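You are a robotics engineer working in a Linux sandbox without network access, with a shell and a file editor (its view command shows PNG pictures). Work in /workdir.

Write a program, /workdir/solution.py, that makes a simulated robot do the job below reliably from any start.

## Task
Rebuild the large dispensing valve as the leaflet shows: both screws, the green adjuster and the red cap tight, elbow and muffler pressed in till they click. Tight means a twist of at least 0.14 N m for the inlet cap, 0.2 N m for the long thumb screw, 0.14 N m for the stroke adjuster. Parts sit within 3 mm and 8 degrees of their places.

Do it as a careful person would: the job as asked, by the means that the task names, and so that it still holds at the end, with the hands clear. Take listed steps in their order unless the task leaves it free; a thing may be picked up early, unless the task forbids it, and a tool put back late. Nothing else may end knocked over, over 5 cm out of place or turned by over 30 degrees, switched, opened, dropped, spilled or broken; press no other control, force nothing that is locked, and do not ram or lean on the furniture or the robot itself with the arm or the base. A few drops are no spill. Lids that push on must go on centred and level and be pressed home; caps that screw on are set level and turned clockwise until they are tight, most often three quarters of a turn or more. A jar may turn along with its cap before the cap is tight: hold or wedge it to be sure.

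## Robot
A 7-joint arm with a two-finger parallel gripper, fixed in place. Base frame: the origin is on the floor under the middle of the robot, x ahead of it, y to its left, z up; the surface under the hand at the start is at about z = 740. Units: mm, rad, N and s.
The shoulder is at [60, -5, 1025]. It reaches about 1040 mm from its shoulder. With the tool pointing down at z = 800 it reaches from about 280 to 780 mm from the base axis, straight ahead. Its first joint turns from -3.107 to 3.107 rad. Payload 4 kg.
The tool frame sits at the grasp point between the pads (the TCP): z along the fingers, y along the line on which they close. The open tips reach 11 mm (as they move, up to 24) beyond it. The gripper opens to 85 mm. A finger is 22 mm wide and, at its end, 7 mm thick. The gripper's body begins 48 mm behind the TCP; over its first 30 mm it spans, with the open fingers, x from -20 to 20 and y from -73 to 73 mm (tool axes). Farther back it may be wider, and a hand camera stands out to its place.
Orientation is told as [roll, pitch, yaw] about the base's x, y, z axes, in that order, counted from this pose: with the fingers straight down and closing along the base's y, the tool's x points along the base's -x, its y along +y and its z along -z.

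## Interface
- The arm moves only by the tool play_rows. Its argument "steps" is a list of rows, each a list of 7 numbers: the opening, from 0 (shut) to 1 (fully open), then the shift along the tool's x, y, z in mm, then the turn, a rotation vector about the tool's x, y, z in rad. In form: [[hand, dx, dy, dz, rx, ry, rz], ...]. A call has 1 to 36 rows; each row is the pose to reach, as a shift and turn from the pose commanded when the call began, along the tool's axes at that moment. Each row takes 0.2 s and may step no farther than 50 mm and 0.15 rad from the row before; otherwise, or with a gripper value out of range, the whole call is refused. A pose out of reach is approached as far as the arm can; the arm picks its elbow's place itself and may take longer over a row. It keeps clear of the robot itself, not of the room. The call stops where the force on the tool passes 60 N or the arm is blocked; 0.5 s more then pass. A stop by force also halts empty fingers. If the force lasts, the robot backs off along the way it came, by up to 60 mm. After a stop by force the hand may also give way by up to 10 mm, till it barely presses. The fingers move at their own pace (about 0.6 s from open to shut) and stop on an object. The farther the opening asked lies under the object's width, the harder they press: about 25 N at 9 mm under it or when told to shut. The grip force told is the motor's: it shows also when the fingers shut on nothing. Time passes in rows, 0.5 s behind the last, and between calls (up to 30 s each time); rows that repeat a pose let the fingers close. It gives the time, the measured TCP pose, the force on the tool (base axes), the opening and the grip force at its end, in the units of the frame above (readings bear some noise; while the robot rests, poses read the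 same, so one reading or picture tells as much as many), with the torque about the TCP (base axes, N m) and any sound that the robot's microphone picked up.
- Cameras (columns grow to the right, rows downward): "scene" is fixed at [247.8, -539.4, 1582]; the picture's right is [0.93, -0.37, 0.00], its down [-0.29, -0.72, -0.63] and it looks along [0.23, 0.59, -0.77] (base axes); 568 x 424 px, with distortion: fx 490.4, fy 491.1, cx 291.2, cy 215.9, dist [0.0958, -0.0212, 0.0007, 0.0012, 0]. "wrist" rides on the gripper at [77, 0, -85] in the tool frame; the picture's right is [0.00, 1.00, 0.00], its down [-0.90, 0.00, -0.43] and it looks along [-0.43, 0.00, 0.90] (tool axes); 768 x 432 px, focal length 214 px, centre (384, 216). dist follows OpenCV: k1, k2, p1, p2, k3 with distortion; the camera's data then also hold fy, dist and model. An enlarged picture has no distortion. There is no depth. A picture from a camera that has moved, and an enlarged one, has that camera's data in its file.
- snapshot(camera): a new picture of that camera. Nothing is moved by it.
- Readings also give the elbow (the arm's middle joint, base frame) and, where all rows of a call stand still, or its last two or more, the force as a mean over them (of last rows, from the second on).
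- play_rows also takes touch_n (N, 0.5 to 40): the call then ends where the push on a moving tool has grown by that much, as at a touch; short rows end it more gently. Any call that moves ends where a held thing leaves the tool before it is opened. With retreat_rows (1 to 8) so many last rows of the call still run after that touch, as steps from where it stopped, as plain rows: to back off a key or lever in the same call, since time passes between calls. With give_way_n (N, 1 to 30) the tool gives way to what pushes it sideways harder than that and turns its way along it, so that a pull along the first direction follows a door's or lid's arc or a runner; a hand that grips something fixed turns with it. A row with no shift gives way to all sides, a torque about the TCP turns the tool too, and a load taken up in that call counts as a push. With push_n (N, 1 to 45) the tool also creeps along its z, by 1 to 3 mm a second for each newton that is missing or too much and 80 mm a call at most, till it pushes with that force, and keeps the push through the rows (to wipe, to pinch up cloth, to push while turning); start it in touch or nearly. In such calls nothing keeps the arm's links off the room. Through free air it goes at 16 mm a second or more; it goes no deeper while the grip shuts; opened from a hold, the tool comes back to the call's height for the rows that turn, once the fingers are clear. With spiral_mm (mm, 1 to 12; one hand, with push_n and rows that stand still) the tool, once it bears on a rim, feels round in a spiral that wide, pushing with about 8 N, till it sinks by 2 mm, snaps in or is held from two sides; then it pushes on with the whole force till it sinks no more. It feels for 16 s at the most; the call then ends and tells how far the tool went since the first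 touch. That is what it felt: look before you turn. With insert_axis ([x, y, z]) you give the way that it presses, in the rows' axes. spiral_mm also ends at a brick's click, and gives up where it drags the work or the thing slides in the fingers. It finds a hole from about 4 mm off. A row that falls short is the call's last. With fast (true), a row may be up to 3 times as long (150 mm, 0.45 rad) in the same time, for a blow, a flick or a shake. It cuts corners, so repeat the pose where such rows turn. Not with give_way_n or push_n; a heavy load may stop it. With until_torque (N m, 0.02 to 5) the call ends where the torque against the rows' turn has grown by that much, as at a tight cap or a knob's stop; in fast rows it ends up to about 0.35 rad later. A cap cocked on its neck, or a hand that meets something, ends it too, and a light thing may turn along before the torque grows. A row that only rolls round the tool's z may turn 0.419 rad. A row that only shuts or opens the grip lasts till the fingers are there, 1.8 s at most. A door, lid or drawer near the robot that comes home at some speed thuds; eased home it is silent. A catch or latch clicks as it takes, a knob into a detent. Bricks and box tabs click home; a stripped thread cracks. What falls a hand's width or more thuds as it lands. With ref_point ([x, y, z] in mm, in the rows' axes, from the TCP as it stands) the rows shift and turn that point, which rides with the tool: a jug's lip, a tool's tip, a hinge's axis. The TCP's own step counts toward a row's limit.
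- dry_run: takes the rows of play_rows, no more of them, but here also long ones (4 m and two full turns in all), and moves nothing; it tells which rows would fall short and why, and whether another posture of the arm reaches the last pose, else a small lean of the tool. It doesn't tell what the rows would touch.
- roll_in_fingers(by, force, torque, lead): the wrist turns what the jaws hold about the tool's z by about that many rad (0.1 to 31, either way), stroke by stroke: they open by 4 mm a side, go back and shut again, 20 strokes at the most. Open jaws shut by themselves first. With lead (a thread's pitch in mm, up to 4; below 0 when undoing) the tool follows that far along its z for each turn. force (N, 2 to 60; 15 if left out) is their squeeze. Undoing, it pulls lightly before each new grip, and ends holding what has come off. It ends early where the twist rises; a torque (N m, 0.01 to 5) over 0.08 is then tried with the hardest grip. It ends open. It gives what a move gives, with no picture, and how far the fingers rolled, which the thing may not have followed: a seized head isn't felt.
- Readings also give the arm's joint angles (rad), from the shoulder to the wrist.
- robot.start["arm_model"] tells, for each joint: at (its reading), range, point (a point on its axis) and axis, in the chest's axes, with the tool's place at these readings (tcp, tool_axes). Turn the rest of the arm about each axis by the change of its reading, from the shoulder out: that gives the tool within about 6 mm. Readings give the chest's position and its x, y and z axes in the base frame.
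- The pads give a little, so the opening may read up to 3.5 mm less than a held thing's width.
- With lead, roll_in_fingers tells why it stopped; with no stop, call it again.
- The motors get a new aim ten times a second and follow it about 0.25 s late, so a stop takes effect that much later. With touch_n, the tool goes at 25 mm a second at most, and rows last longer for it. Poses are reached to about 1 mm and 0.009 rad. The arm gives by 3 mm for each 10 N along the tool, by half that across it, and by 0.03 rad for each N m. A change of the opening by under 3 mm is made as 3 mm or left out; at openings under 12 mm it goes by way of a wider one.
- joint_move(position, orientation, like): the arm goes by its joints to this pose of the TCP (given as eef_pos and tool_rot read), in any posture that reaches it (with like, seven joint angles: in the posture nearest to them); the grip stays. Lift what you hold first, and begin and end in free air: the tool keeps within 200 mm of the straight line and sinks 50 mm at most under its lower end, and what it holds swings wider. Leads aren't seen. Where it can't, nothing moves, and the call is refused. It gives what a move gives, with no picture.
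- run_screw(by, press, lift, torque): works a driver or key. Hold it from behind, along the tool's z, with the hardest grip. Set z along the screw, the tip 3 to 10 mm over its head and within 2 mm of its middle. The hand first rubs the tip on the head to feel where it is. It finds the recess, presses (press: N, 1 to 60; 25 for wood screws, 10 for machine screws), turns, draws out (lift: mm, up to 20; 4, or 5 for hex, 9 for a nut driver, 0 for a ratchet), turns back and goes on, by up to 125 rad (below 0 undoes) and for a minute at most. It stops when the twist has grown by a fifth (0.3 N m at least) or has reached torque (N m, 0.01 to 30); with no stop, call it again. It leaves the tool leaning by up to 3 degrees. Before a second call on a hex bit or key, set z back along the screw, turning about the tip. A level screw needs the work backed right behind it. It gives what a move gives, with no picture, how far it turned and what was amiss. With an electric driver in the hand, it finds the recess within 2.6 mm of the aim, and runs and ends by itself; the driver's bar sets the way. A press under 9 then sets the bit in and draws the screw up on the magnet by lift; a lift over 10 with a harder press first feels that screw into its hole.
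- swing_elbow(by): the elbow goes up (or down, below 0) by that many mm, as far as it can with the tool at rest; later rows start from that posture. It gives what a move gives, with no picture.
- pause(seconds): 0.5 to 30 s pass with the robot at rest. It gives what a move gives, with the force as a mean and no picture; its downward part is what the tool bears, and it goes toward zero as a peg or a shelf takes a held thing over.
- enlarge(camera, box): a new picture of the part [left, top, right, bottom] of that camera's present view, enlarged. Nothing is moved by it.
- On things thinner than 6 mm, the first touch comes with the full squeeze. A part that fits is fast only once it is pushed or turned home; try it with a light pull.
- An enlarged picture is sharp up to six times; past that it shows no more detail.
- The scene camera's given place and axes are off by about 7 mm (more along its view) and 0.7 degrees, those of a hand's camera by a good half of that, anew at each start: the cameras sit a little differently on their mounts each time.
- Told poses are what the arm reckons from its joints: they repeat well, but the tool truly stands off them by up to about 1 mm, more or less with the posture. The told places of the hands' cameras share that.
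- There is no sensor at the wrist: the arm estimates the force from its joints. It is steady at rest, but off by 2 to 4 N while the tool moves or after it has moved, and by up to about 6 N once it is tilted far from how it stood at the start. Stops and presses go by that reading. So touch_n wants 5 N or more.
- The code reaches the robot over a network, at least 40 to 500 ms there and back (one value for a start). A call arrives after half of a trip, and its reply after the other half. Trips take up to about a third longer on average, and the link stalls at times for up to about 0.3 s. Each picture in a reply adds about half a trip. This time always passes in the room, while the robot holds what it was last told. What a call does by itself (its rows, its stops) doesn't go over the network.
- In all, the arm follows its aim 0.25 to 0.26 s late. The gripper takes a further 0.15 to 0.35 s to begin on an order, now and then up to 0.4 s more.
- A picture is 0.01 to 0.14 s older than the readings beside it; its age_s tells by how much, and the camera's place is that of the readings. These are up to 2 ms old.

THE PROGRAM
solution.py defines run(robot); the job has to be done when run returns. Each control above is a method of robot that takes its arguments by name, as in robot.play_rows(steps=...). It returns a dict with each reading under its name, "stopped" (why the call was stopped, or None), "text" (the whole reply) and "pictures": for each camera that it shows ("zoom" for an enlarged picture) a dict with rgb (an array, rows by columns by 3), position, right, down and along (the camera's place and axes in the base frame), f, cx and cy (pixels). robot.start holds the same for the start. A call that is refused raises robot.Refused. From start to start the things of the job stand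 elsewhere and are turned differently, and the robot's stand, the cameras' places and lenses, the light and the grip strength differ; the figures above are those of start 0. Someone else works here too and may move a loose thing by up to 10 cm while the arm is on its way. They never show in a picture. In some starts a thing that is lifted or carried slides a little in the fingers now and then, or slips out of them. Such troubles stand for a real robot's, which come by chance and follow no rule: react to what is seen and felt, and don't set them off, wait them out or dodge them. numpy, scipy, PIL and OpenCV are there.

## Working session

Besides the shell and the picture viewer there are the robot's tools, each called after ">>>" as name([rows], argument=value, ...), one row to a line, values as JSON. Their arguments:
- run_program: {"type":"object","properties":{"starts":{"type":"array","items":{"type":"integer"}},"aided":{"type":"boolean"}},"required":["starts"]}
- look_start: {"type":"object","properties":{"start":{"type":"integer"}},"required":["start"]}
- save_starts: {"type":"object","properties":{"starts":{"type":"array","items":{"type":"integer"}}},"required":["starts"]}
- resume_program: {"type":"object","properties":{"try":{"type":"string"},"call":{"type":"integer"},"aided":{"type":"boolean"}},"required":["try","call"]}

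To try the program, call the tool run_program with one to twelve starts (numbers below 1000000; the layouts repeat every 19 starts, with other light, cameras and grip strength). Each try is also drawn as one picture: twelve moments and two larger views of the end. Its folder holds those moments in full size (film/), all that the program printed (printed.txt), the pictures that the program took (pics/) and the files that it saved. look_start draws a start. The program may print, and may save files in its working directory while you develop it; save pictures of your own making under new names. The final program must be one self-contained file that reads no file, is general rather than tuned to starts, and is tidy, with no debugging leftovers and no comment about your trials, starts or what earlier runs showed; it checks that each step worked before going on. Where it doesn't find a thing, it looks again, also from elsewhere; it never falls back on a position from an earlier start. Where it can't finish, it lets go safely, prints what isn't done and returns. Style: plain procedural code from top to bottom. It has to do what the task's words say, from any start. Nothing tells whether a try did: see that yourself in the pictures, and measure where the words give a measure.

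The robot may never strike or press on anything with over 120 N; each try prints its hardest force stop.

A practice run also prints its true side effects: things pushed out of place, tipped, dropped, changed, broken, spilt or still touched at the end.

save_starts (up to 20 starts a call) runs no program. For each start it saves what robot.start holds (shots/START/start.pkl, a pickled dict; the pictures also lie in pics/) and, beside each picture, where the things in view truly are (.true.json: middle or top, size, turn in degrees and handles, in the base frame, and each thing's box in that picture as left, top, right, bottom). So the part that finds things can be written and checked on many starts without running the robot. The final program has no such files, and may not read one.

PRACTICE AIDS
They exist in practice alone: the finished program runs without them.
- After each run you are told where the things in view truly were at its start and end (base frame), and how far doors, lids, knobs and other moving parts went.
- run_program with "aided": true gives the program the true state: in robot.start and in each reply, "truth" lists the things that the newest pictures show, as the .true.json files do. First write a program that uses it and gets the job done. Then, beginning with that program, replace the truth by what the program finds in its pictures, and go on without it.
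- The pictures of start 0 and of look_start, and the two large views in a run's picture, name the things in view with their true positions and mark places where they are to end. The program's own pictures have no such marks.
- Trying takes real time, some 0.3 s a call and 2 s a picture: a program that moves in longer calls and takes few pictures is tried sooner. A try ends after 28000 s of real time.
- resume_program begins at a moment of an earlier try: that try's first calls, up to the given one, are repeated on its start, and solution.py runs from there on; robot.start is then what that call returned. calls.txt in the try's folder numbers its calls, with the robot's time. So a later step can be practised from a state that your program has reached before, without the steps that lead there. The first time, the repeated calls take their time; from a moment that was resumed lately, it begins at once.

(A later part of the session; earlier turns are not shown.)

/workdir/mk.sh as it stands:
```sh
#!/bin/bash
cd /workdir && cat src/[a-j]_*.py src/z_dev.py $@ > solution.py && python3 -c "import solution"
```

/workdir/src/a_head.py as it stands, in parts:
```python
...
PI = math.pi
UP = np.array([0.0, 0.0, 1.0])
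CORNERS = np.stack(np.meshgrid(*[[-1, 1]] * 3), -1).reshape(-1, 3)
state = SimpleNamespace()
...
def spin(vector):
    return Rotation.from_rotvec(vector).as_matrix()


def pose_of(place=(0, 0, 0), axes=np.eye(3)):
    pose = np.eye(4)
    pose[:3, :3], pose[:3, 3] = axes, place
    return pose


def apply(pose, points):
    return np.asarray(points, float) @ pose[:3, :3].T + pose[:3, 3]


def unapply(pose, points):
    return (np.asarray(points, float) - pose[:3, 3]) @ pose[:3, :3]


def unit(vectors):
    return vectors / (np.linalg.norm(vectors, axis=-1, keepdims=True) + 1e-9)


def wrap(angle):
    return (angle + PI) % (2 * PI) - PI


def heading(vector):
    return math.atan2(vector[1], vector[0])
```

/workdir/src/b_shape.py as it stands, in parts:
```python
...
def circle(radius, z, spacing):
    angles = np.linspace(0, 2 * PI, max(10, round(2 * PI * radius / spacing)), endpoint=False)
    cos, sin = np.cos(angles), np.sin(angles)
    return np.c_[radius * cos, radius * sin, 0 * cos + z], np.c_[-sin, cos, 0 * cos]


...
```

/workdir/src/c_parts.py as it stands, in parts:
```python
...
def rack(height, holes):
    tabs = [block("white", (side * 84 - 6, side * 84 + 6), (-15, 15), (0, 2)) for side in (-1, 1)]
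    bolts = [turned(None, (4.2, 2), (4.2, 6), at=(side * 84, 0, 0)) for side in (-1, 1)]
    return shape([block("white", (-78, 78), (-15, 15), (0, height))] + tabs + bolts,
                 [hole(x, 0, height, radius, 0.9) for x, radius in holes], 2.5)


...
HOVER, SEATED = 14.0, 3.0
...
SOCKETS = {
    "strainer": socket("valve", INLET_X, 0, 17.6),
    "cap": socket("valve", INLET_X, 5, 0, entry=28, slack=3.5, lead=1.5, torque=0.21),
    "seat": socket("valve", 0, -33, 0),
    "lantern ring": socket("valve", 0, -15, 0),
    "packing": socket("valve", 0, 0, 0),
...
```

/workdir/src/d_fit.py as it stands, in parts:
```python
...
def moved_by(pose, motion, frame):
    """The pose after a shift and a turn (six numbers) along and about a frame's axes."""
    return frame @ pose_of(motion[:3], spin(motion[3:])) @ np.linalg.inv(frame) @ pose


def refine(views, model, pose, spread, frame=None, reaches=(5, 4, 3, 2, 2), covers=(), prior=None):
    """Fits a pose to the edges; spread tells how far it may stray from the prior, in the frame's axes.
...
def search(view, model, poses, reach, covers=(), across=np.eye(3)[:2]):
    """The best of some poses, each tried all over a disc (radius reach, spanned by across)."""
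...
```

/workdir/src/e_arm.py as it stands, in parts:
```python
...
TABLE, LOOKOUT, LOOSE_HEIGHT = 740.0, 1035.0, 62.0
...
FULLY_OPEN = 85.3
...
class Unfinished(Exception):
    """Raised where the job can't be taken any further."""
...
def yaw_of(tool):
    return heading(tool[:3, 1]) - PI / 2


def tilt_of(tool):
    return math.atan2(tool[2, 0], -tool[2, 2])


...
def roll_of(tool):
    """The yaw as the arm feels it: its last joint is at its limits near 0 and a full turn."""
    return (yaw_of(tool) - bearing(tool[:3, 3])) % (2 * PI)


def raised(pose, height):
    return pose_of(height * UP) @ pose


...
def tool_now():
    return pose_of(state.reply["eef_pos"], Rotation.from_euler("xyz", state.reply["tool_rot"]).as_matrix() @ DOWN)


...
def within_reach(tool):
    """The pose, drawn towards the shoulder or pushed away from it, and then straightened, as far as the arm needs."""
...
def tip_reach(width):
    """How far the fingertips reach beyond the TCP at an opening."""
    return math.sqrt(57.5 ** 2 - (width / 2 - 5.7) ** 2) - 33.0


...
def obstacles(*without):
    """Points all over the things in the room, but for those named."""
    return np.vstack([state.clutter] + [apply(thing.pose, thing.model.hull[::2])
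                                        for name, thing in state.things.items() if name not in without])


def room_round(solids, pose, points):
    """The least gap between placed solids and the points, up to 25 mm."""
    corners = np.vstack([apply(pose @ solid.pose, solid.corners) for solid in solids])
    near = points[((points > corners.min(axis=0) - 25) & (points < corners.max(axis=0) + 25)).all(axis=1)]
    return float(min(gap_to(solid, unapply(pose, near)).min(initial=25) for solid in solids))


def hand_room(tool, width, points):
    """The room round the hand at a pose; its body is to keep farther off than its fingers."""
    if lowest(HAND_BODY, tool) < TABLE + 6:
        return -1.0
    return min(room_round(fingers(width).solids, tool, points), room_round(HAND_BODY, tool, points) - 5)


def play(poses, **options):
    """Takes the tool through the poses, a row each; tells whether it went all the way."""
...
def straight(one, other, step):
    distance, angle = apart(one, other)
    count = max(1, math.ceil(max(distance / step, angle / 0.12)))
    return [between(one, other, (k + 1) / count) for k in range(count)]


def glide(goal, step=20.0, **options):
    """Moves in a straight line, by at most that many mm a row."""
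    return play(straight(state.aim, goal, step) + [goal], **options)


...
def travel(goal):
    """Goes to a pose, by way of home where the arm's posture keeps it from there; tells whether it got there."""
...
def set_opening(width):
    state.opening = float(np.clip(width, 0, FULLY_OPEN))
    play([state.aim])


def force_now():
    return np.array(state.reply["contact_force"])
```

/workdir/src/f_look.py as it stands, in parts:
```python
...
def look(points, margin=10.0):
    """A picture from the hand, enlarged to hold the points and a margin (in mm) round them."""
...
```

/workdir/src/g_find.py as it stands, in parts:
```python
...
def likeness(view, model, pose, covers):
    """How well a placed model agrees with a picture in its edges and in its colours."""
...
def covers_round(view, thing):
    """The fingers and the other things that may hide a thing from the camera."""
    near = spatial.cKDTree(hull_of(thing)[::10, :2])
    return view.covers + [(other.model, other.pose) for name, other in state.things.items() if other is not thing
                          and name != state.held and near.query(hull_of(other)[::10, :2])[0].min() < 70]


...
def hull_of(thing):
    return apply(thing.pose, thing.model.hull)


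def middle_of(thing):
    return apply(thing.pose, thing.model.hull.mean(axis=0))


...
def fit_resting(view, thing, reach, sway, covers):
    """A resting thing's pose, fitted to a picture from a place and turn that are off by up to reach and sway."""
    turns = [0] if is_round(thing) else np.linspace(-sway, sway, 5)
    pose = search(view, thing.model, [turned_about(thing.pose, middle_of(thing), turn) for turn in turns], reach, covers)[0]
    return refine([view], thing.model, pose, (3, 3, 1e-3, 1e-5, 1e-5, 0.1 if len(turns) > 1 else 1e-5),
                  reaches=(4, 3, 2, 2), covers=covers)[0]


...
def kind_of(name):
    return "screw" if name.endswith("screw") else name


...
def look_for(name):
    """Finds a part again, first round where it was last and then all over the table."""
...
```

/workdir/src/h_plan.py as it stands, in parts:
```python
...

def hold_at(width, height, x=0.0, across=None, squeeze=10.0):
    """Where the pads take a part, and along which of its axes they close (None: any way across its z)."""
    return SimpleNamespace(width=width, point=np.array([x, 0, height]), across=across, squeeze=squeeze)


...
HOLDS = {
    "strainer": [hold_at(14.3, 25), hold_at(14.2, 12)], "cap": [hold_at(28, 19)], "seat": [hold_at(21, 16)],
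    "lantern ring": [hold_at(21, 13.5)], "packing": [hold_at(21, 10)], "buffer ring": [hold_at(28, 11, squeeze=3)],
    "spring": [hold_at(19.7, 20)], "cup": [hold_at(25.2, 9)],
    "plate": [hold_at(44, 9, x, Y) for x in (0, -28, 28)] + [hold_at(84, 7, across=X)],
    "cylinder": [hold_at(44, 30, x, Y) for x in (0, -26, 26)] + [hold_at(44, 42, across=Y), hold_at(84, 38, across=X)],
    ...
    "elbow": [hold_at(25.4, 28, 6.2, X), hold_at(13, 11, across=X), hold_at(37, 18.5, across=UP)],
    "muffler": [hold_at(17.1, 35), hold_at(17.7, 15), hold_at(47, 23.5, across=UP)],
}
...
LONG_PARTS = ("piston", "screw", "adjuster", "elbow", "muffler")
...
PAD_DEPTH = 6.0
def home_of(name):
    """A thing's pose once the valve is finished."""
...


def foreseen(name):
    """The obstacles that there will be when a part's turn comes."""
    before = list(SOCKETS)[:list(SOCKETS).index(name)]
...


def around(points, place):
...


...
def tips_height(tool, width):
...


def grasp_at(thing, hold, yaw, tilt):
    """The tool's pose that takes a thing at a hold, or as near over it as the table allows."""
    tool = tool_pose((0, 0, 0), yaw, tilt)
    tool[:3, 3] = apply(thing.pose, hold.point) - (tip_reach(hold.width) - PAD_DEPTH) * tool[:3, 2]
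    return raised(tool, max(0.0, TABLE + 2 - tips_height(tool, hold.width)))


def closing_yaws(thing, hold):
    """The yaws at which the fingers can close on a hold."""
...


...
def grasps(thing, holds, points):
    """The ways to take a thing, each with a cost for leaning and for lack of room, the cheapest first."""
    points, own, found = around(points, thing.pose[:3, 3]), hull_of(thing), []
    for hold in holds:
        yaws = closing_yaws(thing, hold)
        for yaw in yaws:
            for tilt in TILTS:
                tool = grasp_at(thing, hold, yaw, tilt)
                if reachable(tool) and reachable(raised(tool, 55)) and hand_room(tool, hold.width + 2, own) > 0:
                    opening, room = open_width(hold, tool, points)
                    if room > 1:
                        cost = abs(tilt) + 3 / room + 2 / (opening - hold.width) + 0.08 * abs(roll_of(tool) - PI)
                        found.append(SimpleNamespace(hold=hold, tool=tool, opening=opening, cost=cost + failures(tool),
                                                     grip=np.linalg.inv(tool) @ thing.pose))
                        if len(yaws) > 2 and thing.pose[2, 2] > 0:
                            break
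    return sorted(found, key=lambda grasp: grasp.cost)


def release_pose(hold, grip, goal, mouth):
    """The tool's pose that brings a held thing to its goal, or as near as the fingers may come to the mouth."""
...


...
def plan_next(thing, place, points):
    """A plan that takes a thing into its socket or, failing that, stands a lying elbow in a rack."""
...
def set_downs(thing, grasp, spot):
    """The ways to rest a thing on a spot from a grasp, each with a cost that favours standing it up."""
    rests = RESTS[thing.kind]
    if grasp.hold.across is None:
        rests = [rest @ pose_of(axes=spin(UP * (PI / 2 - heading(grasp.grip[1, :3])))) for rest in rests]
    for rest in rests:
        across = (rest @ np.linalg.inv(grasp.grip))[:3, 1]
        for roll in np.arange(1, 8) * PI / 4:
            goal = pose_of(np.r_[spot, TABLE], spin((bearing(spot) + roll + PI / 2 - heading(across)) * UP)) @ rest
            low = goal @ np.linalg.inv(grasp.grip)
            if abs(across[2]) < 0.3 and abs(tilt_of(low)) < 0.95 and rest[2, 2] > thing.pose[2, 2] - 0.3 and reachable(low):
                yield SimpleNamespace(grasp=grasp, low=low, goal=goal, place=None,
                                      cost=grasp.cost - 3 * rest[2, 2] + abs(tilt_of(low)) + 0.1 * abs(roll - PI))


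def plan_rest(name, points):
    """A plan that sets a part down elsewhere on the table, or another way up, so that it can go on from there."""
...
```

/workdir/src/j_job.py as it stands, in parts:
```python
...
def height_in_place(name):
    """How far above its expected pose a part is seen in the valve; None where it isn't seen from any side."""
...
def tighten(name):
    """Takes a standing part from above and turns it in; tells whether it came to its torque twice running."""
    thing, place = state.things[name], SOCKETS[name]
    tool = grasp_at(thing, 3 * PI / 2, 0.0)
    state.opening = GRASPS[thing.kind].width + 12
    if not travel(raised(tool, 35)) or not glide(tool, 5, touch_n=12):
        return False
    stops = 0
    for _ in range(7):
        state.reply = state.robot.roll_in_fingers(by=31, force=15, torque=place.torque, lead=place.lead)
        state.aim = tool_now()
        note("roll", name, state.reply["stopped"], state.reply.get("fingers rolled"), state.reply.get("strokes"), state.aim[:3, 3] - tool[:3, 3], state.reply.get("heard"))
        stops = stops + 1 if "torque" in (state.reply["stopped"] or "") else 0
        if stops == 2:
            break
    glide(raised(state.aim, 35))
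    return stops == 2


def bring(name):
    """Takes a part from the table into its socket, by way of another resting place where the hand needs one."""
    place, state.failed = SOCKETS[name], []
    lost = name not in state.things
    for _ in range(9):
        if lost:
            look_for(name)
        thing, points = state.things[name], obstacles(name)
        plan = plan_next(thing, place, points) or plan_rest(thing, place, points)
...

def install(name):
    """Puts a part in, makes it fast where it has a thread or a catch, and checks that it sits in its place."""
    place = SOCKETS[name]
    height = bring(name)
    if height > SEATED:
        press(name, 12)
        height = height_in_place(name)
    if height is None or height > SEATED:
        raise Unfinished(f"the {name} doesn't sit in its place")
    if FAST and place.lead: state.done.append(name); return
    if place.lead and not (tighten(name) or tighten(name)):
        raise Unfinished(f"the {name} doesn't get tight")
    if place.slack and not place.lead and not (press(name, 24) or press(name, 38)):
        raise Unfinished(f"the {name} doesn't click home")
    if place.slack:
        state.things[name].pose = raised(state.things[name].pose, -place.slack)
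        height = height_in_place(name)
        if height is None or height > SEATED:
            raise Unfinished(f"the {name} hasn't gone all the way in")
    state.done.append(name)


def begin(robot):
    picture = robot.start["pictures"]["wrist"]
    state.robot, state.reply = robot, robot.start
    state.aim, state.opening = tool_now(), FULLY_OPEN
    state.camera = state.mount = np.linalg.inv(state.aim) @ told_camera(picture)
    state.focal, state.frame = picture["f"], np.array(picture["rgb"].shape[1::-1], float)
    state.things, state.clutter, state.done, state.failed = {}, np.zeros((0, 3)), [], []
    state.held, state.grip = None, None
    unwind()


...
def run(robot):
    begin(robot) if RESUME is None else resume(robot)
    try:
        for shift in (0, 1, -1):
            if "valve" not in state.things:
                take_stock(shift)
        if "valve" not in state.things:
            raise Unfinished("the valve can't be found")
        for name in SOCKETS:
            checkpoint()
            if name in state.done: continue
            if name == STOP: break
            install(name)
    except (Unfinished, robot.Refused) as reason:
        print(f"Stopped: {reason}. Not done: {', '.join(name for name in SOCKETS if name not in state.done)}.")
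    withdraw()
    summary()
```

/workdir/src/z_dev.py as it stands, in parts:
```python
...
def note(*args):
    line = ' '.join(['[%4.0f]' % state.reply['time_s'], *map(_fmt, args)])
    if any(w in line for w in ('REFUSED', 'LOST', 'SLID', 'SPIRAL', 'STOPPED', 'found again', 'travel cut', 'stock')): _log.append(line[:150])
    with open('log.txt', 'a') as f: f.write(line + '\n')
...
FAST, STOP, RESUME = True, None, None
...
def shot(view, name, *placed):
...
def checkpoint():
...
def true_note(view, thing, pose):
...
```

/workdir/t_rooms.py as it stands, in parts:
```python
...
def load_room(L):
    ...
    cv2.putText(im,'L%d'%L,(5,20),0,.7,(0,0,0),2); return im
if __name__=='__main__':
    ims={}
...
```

View /workdir/v/a.png

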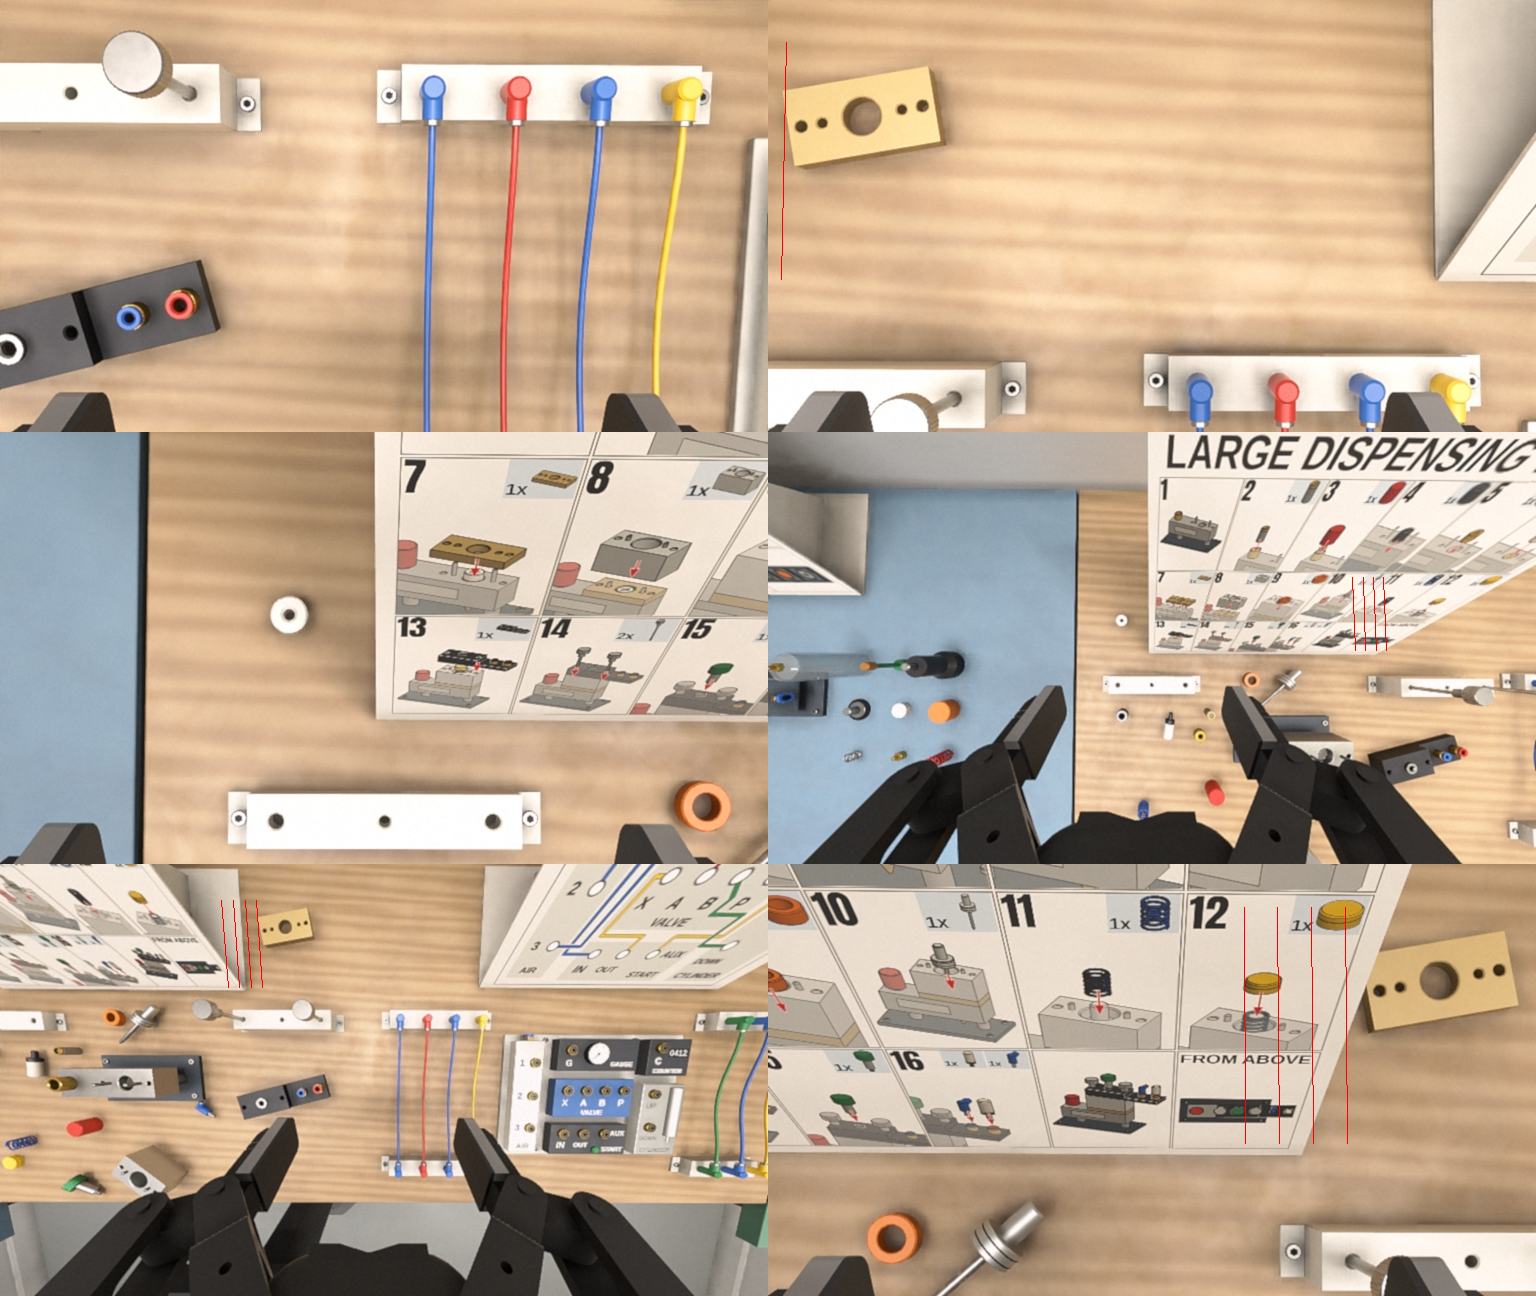

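```bash
cd /workdir; python3 - <<'E'
p='src/h_plan.py'; s=open(p).read()
s=s.replace('''def hold_at(width, height, x=0.0, across=None, squeeze=10.0):
    """Where the pads take a part, and along which of its axes they close (None: any way across its z)."""
    return SimpleNamespace(width=width, point=np.array([x, 0, height]), across=across, squeeze=squeeze)''','''def hold_at(width, height, x=0.0, across=None, squeeze=10.0, aside=0.0):
    """Where the pads take a part, along which axis they close (None: any way across z), and how far off their middle."""
    return SimpleNamespace(width=width, point=np.array([x, 0, height]), across=across, squeeze=squeeze, aside=aside)''')
s=s.replace('''hold_at(47, 23.5, across=UP)],''','''*(hold_at(47, 23.5, across=UP, aside=by) for by in (0, 6, -6))],''')
s=s.replace('''    tool[:3, 3] = apply(thing.pose, hold.point) - (tip_reach(hold.width) - PAD_DEPTH) * tool[:3, 2]
''','''    tool[:3, 3] = apply(thing.pose, hold.point) + apply(tool, [hold.aside, 0, PAD_DEPTH - tip_reach(hold.width)])
''')
s=s.replace('''    for hold in holds:
        yaws''','''    for rank, hold in enumerate(holds):
        yaws''')
s=s.replace('''cost = abs(tilt) + 3 / room + 2 / (opening - hold.width) + 0.08 * abs(roll_of(tool) - PI)''','''cost = abs(tilt) + 3 / room + 2 / (opening - hold.width) + 0.08 * abs(roll_of(tool) - PI) + 0.2 * rank''')
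s=s.replace('''        rests = [rest @ pose_of(axes=spin(UP * (PI / 2 - heading(grasp.grip[1, :3])))) for rest in rests]''','''        rests = [rest @ pose_of(axes=spin(UP * (side * PI / 2 - heading(grasp.grip[1, :3]))))
                 for rest in rests for side in (-1, 1)]''')
s+='''

def plan_for(name, points):
    return plan_next(state.things[name], SOCKETS[name], points) or plan_rest(name, points)


def plan_close(name):
    """A plan for a tight spot, which counts on the clutter being mapped a little wider than it is."""
    away = unit((state.clutter - middle_of(state.things[name])) * [1, 1, 0])
    return plan_for(name, np.vstack([state.clutter + 6 * away, obstacles(name)[len(state.clutter):]]))
'''
open(p,'w').write(s)
E
cat > src/i_handle.py <<'E'


# ---------------------------------------------------------------- picking up and setting down

def refit(view, thing):
    """Fits a resting thing to a close picture, near where it is thought to be; tells whether it is there."""
    covers = covers_round(view, thing)
    pose = fit_resting(view, thing, 12, 0.12, covers)
    edges, colours = likeness(view, thing.model, pose, covers)
    shot(view, "refit " + thing.kind, (thing.model, pose))
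    note("refit", thing.kind, "e", edges, "c", colours, "moved", pose[:3, 3] - thing.pose[:3, 3])
    true_note(view, thing, pose)
    if edges * math.sqrt(colours) < 0.17:
        return False
    thing.pose = pose
    return True


def still_held():
    """Whether the fingers still hold their load; a lost load is thought to lie under the hand."""
    if state.held and not -4.5 < state.reply["gripper_width"] - state.hold.width < 3:
        note("LOST", state.held, state.reply["gripper_width"], state.reply["stopped"], state.reply.get("heard"))
        thing, state.held = state.things[state.held], None
        thing.pose = pose_of(np.r_[tool_now()[:2, 3] - middle_of(thing)[:2], 0]) @ thing.pose
        set_opening(state.reply["gripper_width"] + 10)
    return state.held is not None


def descend(tool, snug):
    """Lowers the open fingers round a thing; where they fit snugly they feel for it to both sides."""
    for offset in (0, 0.9, -0.9, 1.8, -1.8) if snug else (0,):
        goal = tool @ pose_of(offset * Y)
        if offset:
            glide(raised(state.aim, 5))
            glide(raised(goal, state.aim[2, 3] - goal[2, 3]))
        if glide(goal, 2.5 if snug else 5, touch_n=8 if snug else 12) or tool_now()[2, 3] < goal[2, 3] + 2:
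            return True
        note("STOPPED on the way down", state.reply["stopped"], tool_now()[:3, 3] - goal[:3, 3], force_now())
    return False


def way_out(thing):
    """The level shift that takes a held thing from under any clutter before it is lifted."""
    others = around(obstacles(state.held), thing.pose[:3, 3])

    def room_above(shift):
        return min(room_round(thing.model.solids, pose_of(shift + rise * UP) @ thing.pose, state.clutter) for rise in (15, 30))

    def room_along(shift):
        return min(min(room_round(thing.model.solids, step @ thing.pose, others),
                       hand_room(step @ state.aim, state.hold.width, others))
                   for step in (pose_of(share * shift) for share in (0.3, 0.6, 1)))

    if room_above(0 * UP) > 8:
        return 0 * UP
    return max([0 * UP, *circle(35, 0, 12)[0]], key=lambda shift: room_above(shift) + 4 * min(room_along(shift), 6))


def pick(name, grasp):
    """Looks at a thing from over it, takes it and lifts it; tells whether it is in the hand."""
    thing, hold = state.things[name], grasp.hold
    state.opening = grasp.opening
    depth = hull_of(thing)[:, 2].max() - tips_height(grasp.tool, hold.width)
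    hover = within_reach(raised(grasp.tool, depth + 35))
    if not travel(hover) or not refit(look(hull_of(thing), 18), thing):
        return False
    yaw = min(closing_yaws(thing, hold), key=lambda yaw: abs(wrap(yaw - yaw_of(grasp.tool))))
    tool = grasp_at(thing, hold, yaw, tilt_of(grasp.tool))
    play(straight(state.aim, raised(tool, depth + 10), 15))
    if not descend(tool, grasp.opening - hold.width < 5):
        glide(hover)
        return False
    set_opening(hold.width - hold.squeeze)
    note("closed", name, state.reply["gripper_width"] - hold.width, "off", tool_now()[:3, 3] - tool[:3, 3], force_now())
    state.held, state.hold, state.grip = name, hold, np.linalg.inv(tool_now()) @ thing.pose
    state.grip[:3, 3] -= apply(state.grip, hold.point)[1] * Y
    if still_held():
        shift = way_out(thing)
        if shift.any():
            note("WAY OUT", name, shift)
            glide(pose_of(shift + 2 * UP) @ state.aim, 5, touch_n=12)
        glide(raised(state.aim, 55 if thing.kind == "screw" else 30), 15)
        note("lifted", force_now())
    return still_held()


def let_go(pose):
    """Opens the fingers and lifts them off a thing that is left at a pose."""
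    thing = state.things[state.held]
    thing.pose, state.held = pose, None
    set_opening(state.hold.width + 8)
    glide(raised(state.aim, max(10.0, hull_of(thing)[:, 2].max() + 15 - tips_height(state.aim, 0))), 15)


def measure_grip(view):
    """Fits the held thing to a picture, both as it was taken and as it would hang after a slide."""
    thing, tool = state.things[state.held], view.tool
    taken = tool @ state.grip
    frame = pose_of(apply(taken, state.hold.point), tool[:3, :3])
    steady = refine([view], thing.model, taken, (0.6, 0.3, 0.4, 0.004, 0.01, 0.004), frame, (8, 6, 4, 3, 2), view.covers)[0]
    swung = [moved_by(taken, np.array([0, 0, 0, 0, angle, 0]), frame) for angle in np.linspace(-0.3, 0.3, 13)]
    slid = search(view, thing.model, swung, 9, view.covers, np.array([UP, 0.1 * tool[:3, 1]]))[0]
    slid = refine([view], thing.model, slid, (0.2, 0.3, 1, 0.004, 0.05, 0.004), frame, (8, 6, 4, 3, 2), view.covers)[0]
    fits = [likeness(view, thing.model, pose, view.covers)[0] for pose in (steady, slid)]
    change = lambda pose: np.r_[unapply(frame, apply(pose, state.hold.point)), Rotation.from_matrix(tool[:3, :3].T @ pose[:3, :3] @ taken[:3, :3].T @ tool[:3, :3]).as_rotvec()[1]]
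    note("grip", thing.kind, np.array(fits), change(steady), change(slid), "SLID" * bool(fits[1] > 1.5 * fits[0]))
    true_note(view, thing, taken)
    state.grip = np.linalg.inv(tool) @ (slid if fits[1] > 1.5 * fits[0] else steady)


def feel_for_hole(goal):
    """Feels for the hole whose rim stops the held thing: in a spiral, or by pecks where its foot may have swung."""
    if state.hold.point[2] < 32:
        rows = [[state.opening / FULLY_OPEN, 0, 0, 0, 0, 0, 0]] * 3
        state.reply = state.robot.play_rows(steps=rows, push_n=10, spiral_mm=4, insert_axis=(-state.aim[2, :3]).tolist())
        state.aim = tool_now()
        note("SPIRAL", state.reply["stopped"], state.reply["text"].split("chest axes")[1][50:])
        return
    stop = raised(goal, state.aim[2, 3] - goal[2, 3])
    beyond = max(-8.0, goal[2, 3] - stop[2, 3])
    for forward, sideways in ((3, 0), (-3, 0), (0, 2), (0, -2), (6.5, 0), (-6.5, 0), (10, 0), (-10, 0)):
        aside = pose_of(forward * np.cross(stop[:3, 1], UP) + sideways * stop[:3, 1]) @ stop
        glide(raised(state.aim, stop[2, 3] + 5 - state.aim[2, 3]))
        glide(raised(aside, 5), 3, touch_n=10)
        glide(raised(aside, beyond), 1.5, touch_n=7)
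        note("PECK", forward, sideways, tool_now()[:3, 3] - stop[:3, 3], force_now())
        if not still_held():
            return
        if tool_now()[2, 3] < stop[2, 3] + beyond / 2:
            glide(raised(stop, beyond), 1.5, touch_n=15)
            glide(goal, 2.5, touch_n=10)
            return


def lower(goal, slack=0.0):
    """Lowers the held thing into a hole till the hand is at a pose, or within the slack; tells whether it got there."""
    glide(goal, 2.5, touch_n=10)
    note("lowered", state.held, "short", tool_now()[2, 3] - goal[2, 3] - slack, "off", tool_now()[:2, 3] - goal[:2, 3], force_now(), state.reply.get("heard"))
    if still_held() and tool_now()[2, 3] > goal[2, 3] + slack + 2:
        feel_for_hole(goal)
        note("FELT short", tool_now()[2, 3] - goal[2, 3] - slack, "off", tool_now()[:2, 3] - goal[:2, 3], force_now())
    return still_held() and tool_now()[2, 3] < goal[2, 3] + slack + 3.5


def set_down(goal):
    """Sets the held thing down at a pose where it can rest, on the table or in a rack."""
    racked = state.things[state.held].kind in LONG_PARTS and goal[2, 2] > 0.9
    travel(raised(goal @ np.linalg.inv(state.grip), 55 if racked else 20))
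    if still_held():
        low = release_pose(state.hold, state.grip, raised(goal, -0.5), TABLE - 1)
        if racked:
            lower(low)
        else:
            glide(low, 2.5, touch_n=6)
        note("set down", tool_now()[:3, 3] - low[:3, 3], force_now())
    if still_held():
        let_go(goal)


def insert(plan):
    """Carries the held thing over its socket, aims by a picture of both and lowers it; tells whether it went in."""
    thing, place = state.things[state.held], plan.place
    host = state.things[place.host]

    def over(host_pose):
        return raised(host_pose @ plan.spot, place.rise) @ np.linalg.inv(state.grip)

    for _ in range(2):
        arrived = travel(over(host.pose))
        if not still_held() or not arrived:
            return False
        mouth = apply(host.pose, [place.pose[0, 3], 0, place.mouth])
        view = look(np.vstack([apply(tool_now() @ state.grip, thing.model.hull), mouth + CORNERS * [20, 20, 0]]), 12)
        measure_grip(view)
        covers = covers_round(view, host) + [(thing.model, view.tool @ state.grip)]
        if host.kind.endswith("rack"):
            host.pose = fit_resting(view, host, 5, 0.01, covers)
        host_pose, match = refine([view], host.model, host.pose, (0.5, 0.5, 0.05, 0.001, 0.001, 0.002), covers=covers)
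        shot(view, "insert " + state.held, (thing.model, view.tool @ state.grip), (host.model, host_pose))
        low = release_pose(state.hold, state.grip, host_pose @ plan.spot, host_pose[2, 3] + place.mouth)
        slack = max(0.0, (host_pose @ plan.spot @ np.linalg.inv(state.grip))[2, 3] + place.slack - low[2, 3])
        glide(over(host_pose), 5)
        glide(raised(state.aim, 4 - HOVER), 5)
        note("host", match, host_pose[:3, 3] - host.pose[:3, 3], "aim error", tool_now()[:3, 3] - state.aim[:3, 3])
        if lower(low, slack):
            return True
        if not state.held:
            return False
        glide(raised(state.aim, over(host_pose)[2, 3] - state.aim[2, 3]), 8)
    return False
E
python3 - <<'E'
p='/workdir/src/j_job.py'; s=open(p).read()
s=s.replace('''    tool = grasp_at(thing, 3 * PI / 2, 0.0)
    state.opening = GRASPS[thing.kind].width + 12''','''    hold = HOLDS[thing.kind][0]
    tool = grasp_at(thing, hold, 3 * PI / 2, 0.0)
    state.opening = hold.width + 12''')
a=s.index('def bring(name):'); b=s.index('def install(name):')
s=s[:a]+'''def move_aside(name):
    """Moves a loose part to a roomy spot from which it can go on; tells whether it got there."""
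    plan = plan_rest(name, obstacles(name))
    if plan: note("ASIDE", name, HOLDS[kind_of(name)].index(plan.grasp.hold) if 0 else plan.grasp.hold.width, yaw_of(plan.grasp.tool), tilt_of(plan.grasp.tool), plan.grasp.opening, plan.low[:3, 3])
    if plan is None or not pick(name, plan.grasp):
        return False
    set_down(plan.goal)
    return True


def neighbours(name):
    """The loose parts close to a part, the nearest first."""
    near = spatial.cKDTree(hull_of(state.things[name]))
    gaps = {other: near.query(hull_of(thing)[::5])[0].min() for other, thing in state.things.items()
            if other in SOCKETS and other != name and other not in state.done}
    return sorted((other for other in gaps if gaps[other] < 70), key=gaps.get)


def bring(name):
    """Takes a part from the table into its socket, by way of another resting place where the hand needs one."""
    place, state.failed = SOCKETS[name], []
    lost = name not in state.things
    for _ in range(10):
        if lost:
            look_for(name)
        thing, plan = state.things[name], plan_for(name, obstacles(name)) or plan_close(name)
        if plan is None:
            note("NO PLAN", name)
            lost = not any(move_aside(other) for other in neighbours(name))
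            continue
        note("plan", name, "pick", plan.grasp.hold.width, yaw_of(plan.grasp.tool), tilt_of(plan.grasp.tool), plan.grasp.opening, "put", plan.place and plan.place.host, plan.low[:3, 3], yaw_of(plan.low), tilt_of(plan.low))
        lost = not pick(name, plan.grasp)
        if lost:
            state.failed.append(plan.grasp.tool)
        elif plan.place is None:
            set_down(plan.goal)
        elif not insert(plan):
            lost = True
            state.failed.append(plan.low)
            if state.held:
                set_down(thing.pose)
        elif plan.place is not place:
            let_go(state.things[plan.place.host].pose @ plan.spot)
        else:
            let_go(raised(state.things[place.host].pose @ place.pose, place.slack))
            height = 0.0 if name == "seat" else height_in_place(name)
            if height is not None:
                return height
            lost = True
    raise Unfinished(f"the {name} can't be got into its place")


'''+s[b:]
s=s.replace('''        for name in SOCKETS:
            checkpoint()
            if name in state.done: continue
            if name == STOP: break
''','''        hemmed_in = [name for name in SOCKETS if name in state.things and name not in state.done and not plan_for(name, foreseen(name))]
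        note("hemmed in", hemmed_in)
        for name in SOCKETS:
            checkpoint()
            if name in state.done: continue
            if name == STOP: break
            hemmed_in = [other for other in hemmed_in if other != name and other in state.things and not move_aside(other)]
''')
s=s.replace("state.held, state.grip = None, None","state.held = state.hold = state.grip = None")
s=s.replace("HOLDS[kind_of(name)].index(plan.grasp.hold) if 0 else ","")
open(p,'w').write(s)
p='/workdir/src/z_dev.py'; s=open(p).read()
s=s.replace("'travel cut', 'stock')","'travel cut', 'stock', 'FELT', 'NO PLAN')")
open(p,'w').write(s)
E
./mk.sh; cat > t_plan.py <<'E'
from t_rooms import *
import time
def desc(plan,kind):
    g=plan.grasp; k=[h is g.hold for h in HOLDS[kind]].index(True)
    return 'h%d t%.2f o%.0f c%.1f'%(k,tilt_of(g.tool),g.opening-g.hold.width,g.cost)
def aside(name,out,at):
    plan=plan_rest(name,obstacles(name))
    if plan: state.things[name].pose=plan.goal; out.append('ASIDE@%s %s(%s)'%(at,name,desc(plan,kind_of(name))))
    return bool(plan)
def whole(verbose=False):
    out=[]; state.done=[]
    hem=[n for n in SOCKETS if not plan_for(n,foreseen(n))]
    for name,place in SOCKETS.items():
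        txt=''
        hem=[o for o in hem if o!=name and not aside(o,out,name)]
        for k in range(5):
            th=state.things[name]
            plan=plan_for(name,obstacles(name))
            if not plan:
                plan=plan_close(name); txt+=' CLOSE'
            if plan is None:
                if any(aside(o,out,name) for o in neighbours(name)): continue
                txt+=' NONE'; break
            d=desc(plan,th.kind)
            if plan.place is None: th.pose=plan.goal; txt+=' rest(%s)'%d
            elif plan.place is not place: th.pose=state.things[plan.place.host].pose@plan.spot; txt+=' rack(%s)'%d
            else:
                if plan.grasp.cost>1.6: txt+=' in(%s,%.2f)'%(d,tilt_of(plan.low))
                break
        th.pose=home_of(name); state.done.append(name)
        if txt: out.append(name+txt)
    return out
if __name__=='__main__':
  for a in sys.argv[1].split(','):
    load_room(int(a)); t0=time.time(); out=whole()
    print(a,'%.0fs'%(time.time()-t0),'; '.join(out),flush=True)
E
export OMP_NUM_THREADS=1 OPENBLAS_NUM_THREADS=1; (python3 t_plan.py 0,1,2,3,4,5,6,7,8,9 > v/p1.txt & python3 t_plan.py 10,11,12,13,14,15,16,17,18 > v/p2.txt; wait); cat v/p1.txt v/p2.txt
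```

```text
0 25s piston rest(h0 t0.00 o24 c0.5) in(h0 t-0.65 o10 c2.0,0.92); elbow rest(h0 t0.00 o24 c0.2); muffler rest(h0 t0.00 o24 c0.4)
1 37s packing rest(h0 t0.20 o24 c0.5); piston rest(h0 t0.00 o24 c0.3); spring rest(h0 t-0.20 o24 c0.9); elbow rest(h1 t0.00 o24 c0.6); muffler rest(h4 t0.00 o10 c1.9)
2 33s cylinder rest(h1 t0.00 o24 c0.8); piston rest(h1 t0.00 o24 c0.5); spring rest(h0 t-0.20 o24 c0.9)
3 13s buffer ring rest(h0 t0.20 o24 c0.4); piston rest(h2 t0.00 o16 c1.3) in(h0 t0.65 o10 c2.1,-0.92); muffler rest(h1 t0.00 o24 c0.4)
4 59s cap in(h0 t0.00 o7 c1.6,0.00); packing rest(h0 t0.50 o24 c0.7); buffer ring rest(h0 t-0.35 o24 c0.8); piston rest(h0 t0.00 o24 c0.3); elbow in(h0 t0.92 o24 c1.7,-0.65); muffler rest(h0 t0.00 o16 c0.8)
5 20s plate rest(h1 t0.20 o24 c0.7); piston rest(h2 t0.00 o24 c0.8); adjuster rest(h0 t0.00 o24 c0.2); elbow rest(h1 t0.00 o24 c0.7) in(h0 t0.80 o24 c1.6,-0.77)
6 17s piston rest(h0 t0.00 o24 c0.3) in(h0 t0.65 o10 c2.2,-0.92); cover rest(h1 t0.00 o24 c0.5); elbow rest(h0 t0.00 o24 c0.3) in(h0 t-0.65 o7 c2.4,0.92); muffler rest(h0 t0.00 o24 c0.3)
7 60s cylinder rest(h1 t0.00 o7 c1.4); piston rest(h0 t0.00 o24 c0.4); cup rest(h0 t-0.50 o10 c1.5); adjuster rest(h1 t-0.20 o24 c0.8); muffler in(h0 t0.65 o10 c1.8,-0.92)
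8 14s piston rest(h0 t-0.20 o16 c1.1); elbow rest(h2 t-0.50 o24 c1.4)
9 19s ASIDE@strainer cover(h0 t0.00 o16 c0.9); elbow rest(h0 t0.20 o24 c0.6) rack(h0 t-0.65 o24 c0.9); muffler rest(h0 t0.00 o24 c0.5)
10 20s lantern ring rest(h0 t0.20 o24 c0.4); spring rest(h0 t-0.20 o24 c0.7); adjuster rest(h1 t0.00 o24 c0.7); elbow in(h0 t0.65 o10 c1.8,-0.92)
11 55s strainer rest(h0 t0.50 o24 c1.0); piston rest(h0 t0.00 o24 c0.3); spring rest(h0 t0.20 o24 c0.4); adjuster rest(h1 t0.00 o24 c0.4); elbow rest(h1 t0.00 o24 c0.5)
12 27s packing in(h0 t0.00 o7 c1.9,0.00); muffler rest(h0 t0.00 o24 c0.3)
13 28s cup rest(h0 t-0.20 o24 c0.6); adjuster rest(h1 t-0.20 o24 c0.7); elbow in(h0 t0.65 o10 c1.6,-0.92); muffler rest(h0 t0.00 o24 c0.2)
14 31s plate in(h0 t0.00 o7 c2.7,-0.00); piston rest(h0 t0.00 o24 c0.6); cup rest(h0 t-0.20 o24 c0.7); adjuster rest(h0 t0.00 o16 c0.8); elbow rest(h1 t-0.35 o24 c1.0)
15 35s seat rest(h0 t0.20 o24 c0.5); packing rest(h0 t0.80 o24 c1.5); plate CLOSE rest(h3 t0.50 o1 c3.3); piston rest(h1 t0.00 o24 c0.9); elbow rest(h1 t-0.65 o24 c1.3)
16 9s piston rest(h1 t0.50 o24 c1.0); adjuster rest(h0 t0.35 o24 c0.7); elbow rest(h0 t0.35 o24 c0.6); muffler rest(h2 t0.80 o24 c1.5)
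17 16s piston rest(h0 t0.00 o24 c0.3); elbow rest(h1 t0.00 o24 c0.6); muffler rest(h0 t0.00 o24 c0.4)
18 16s adjuster rest(h1 t0.00 o24 c0.5); elbow rest(h0 t0.00 o24 c0.3) rack(h0 t-0.65 o24 c1.1); muffler rest(h1 t0.50 o24 c1.3)
```

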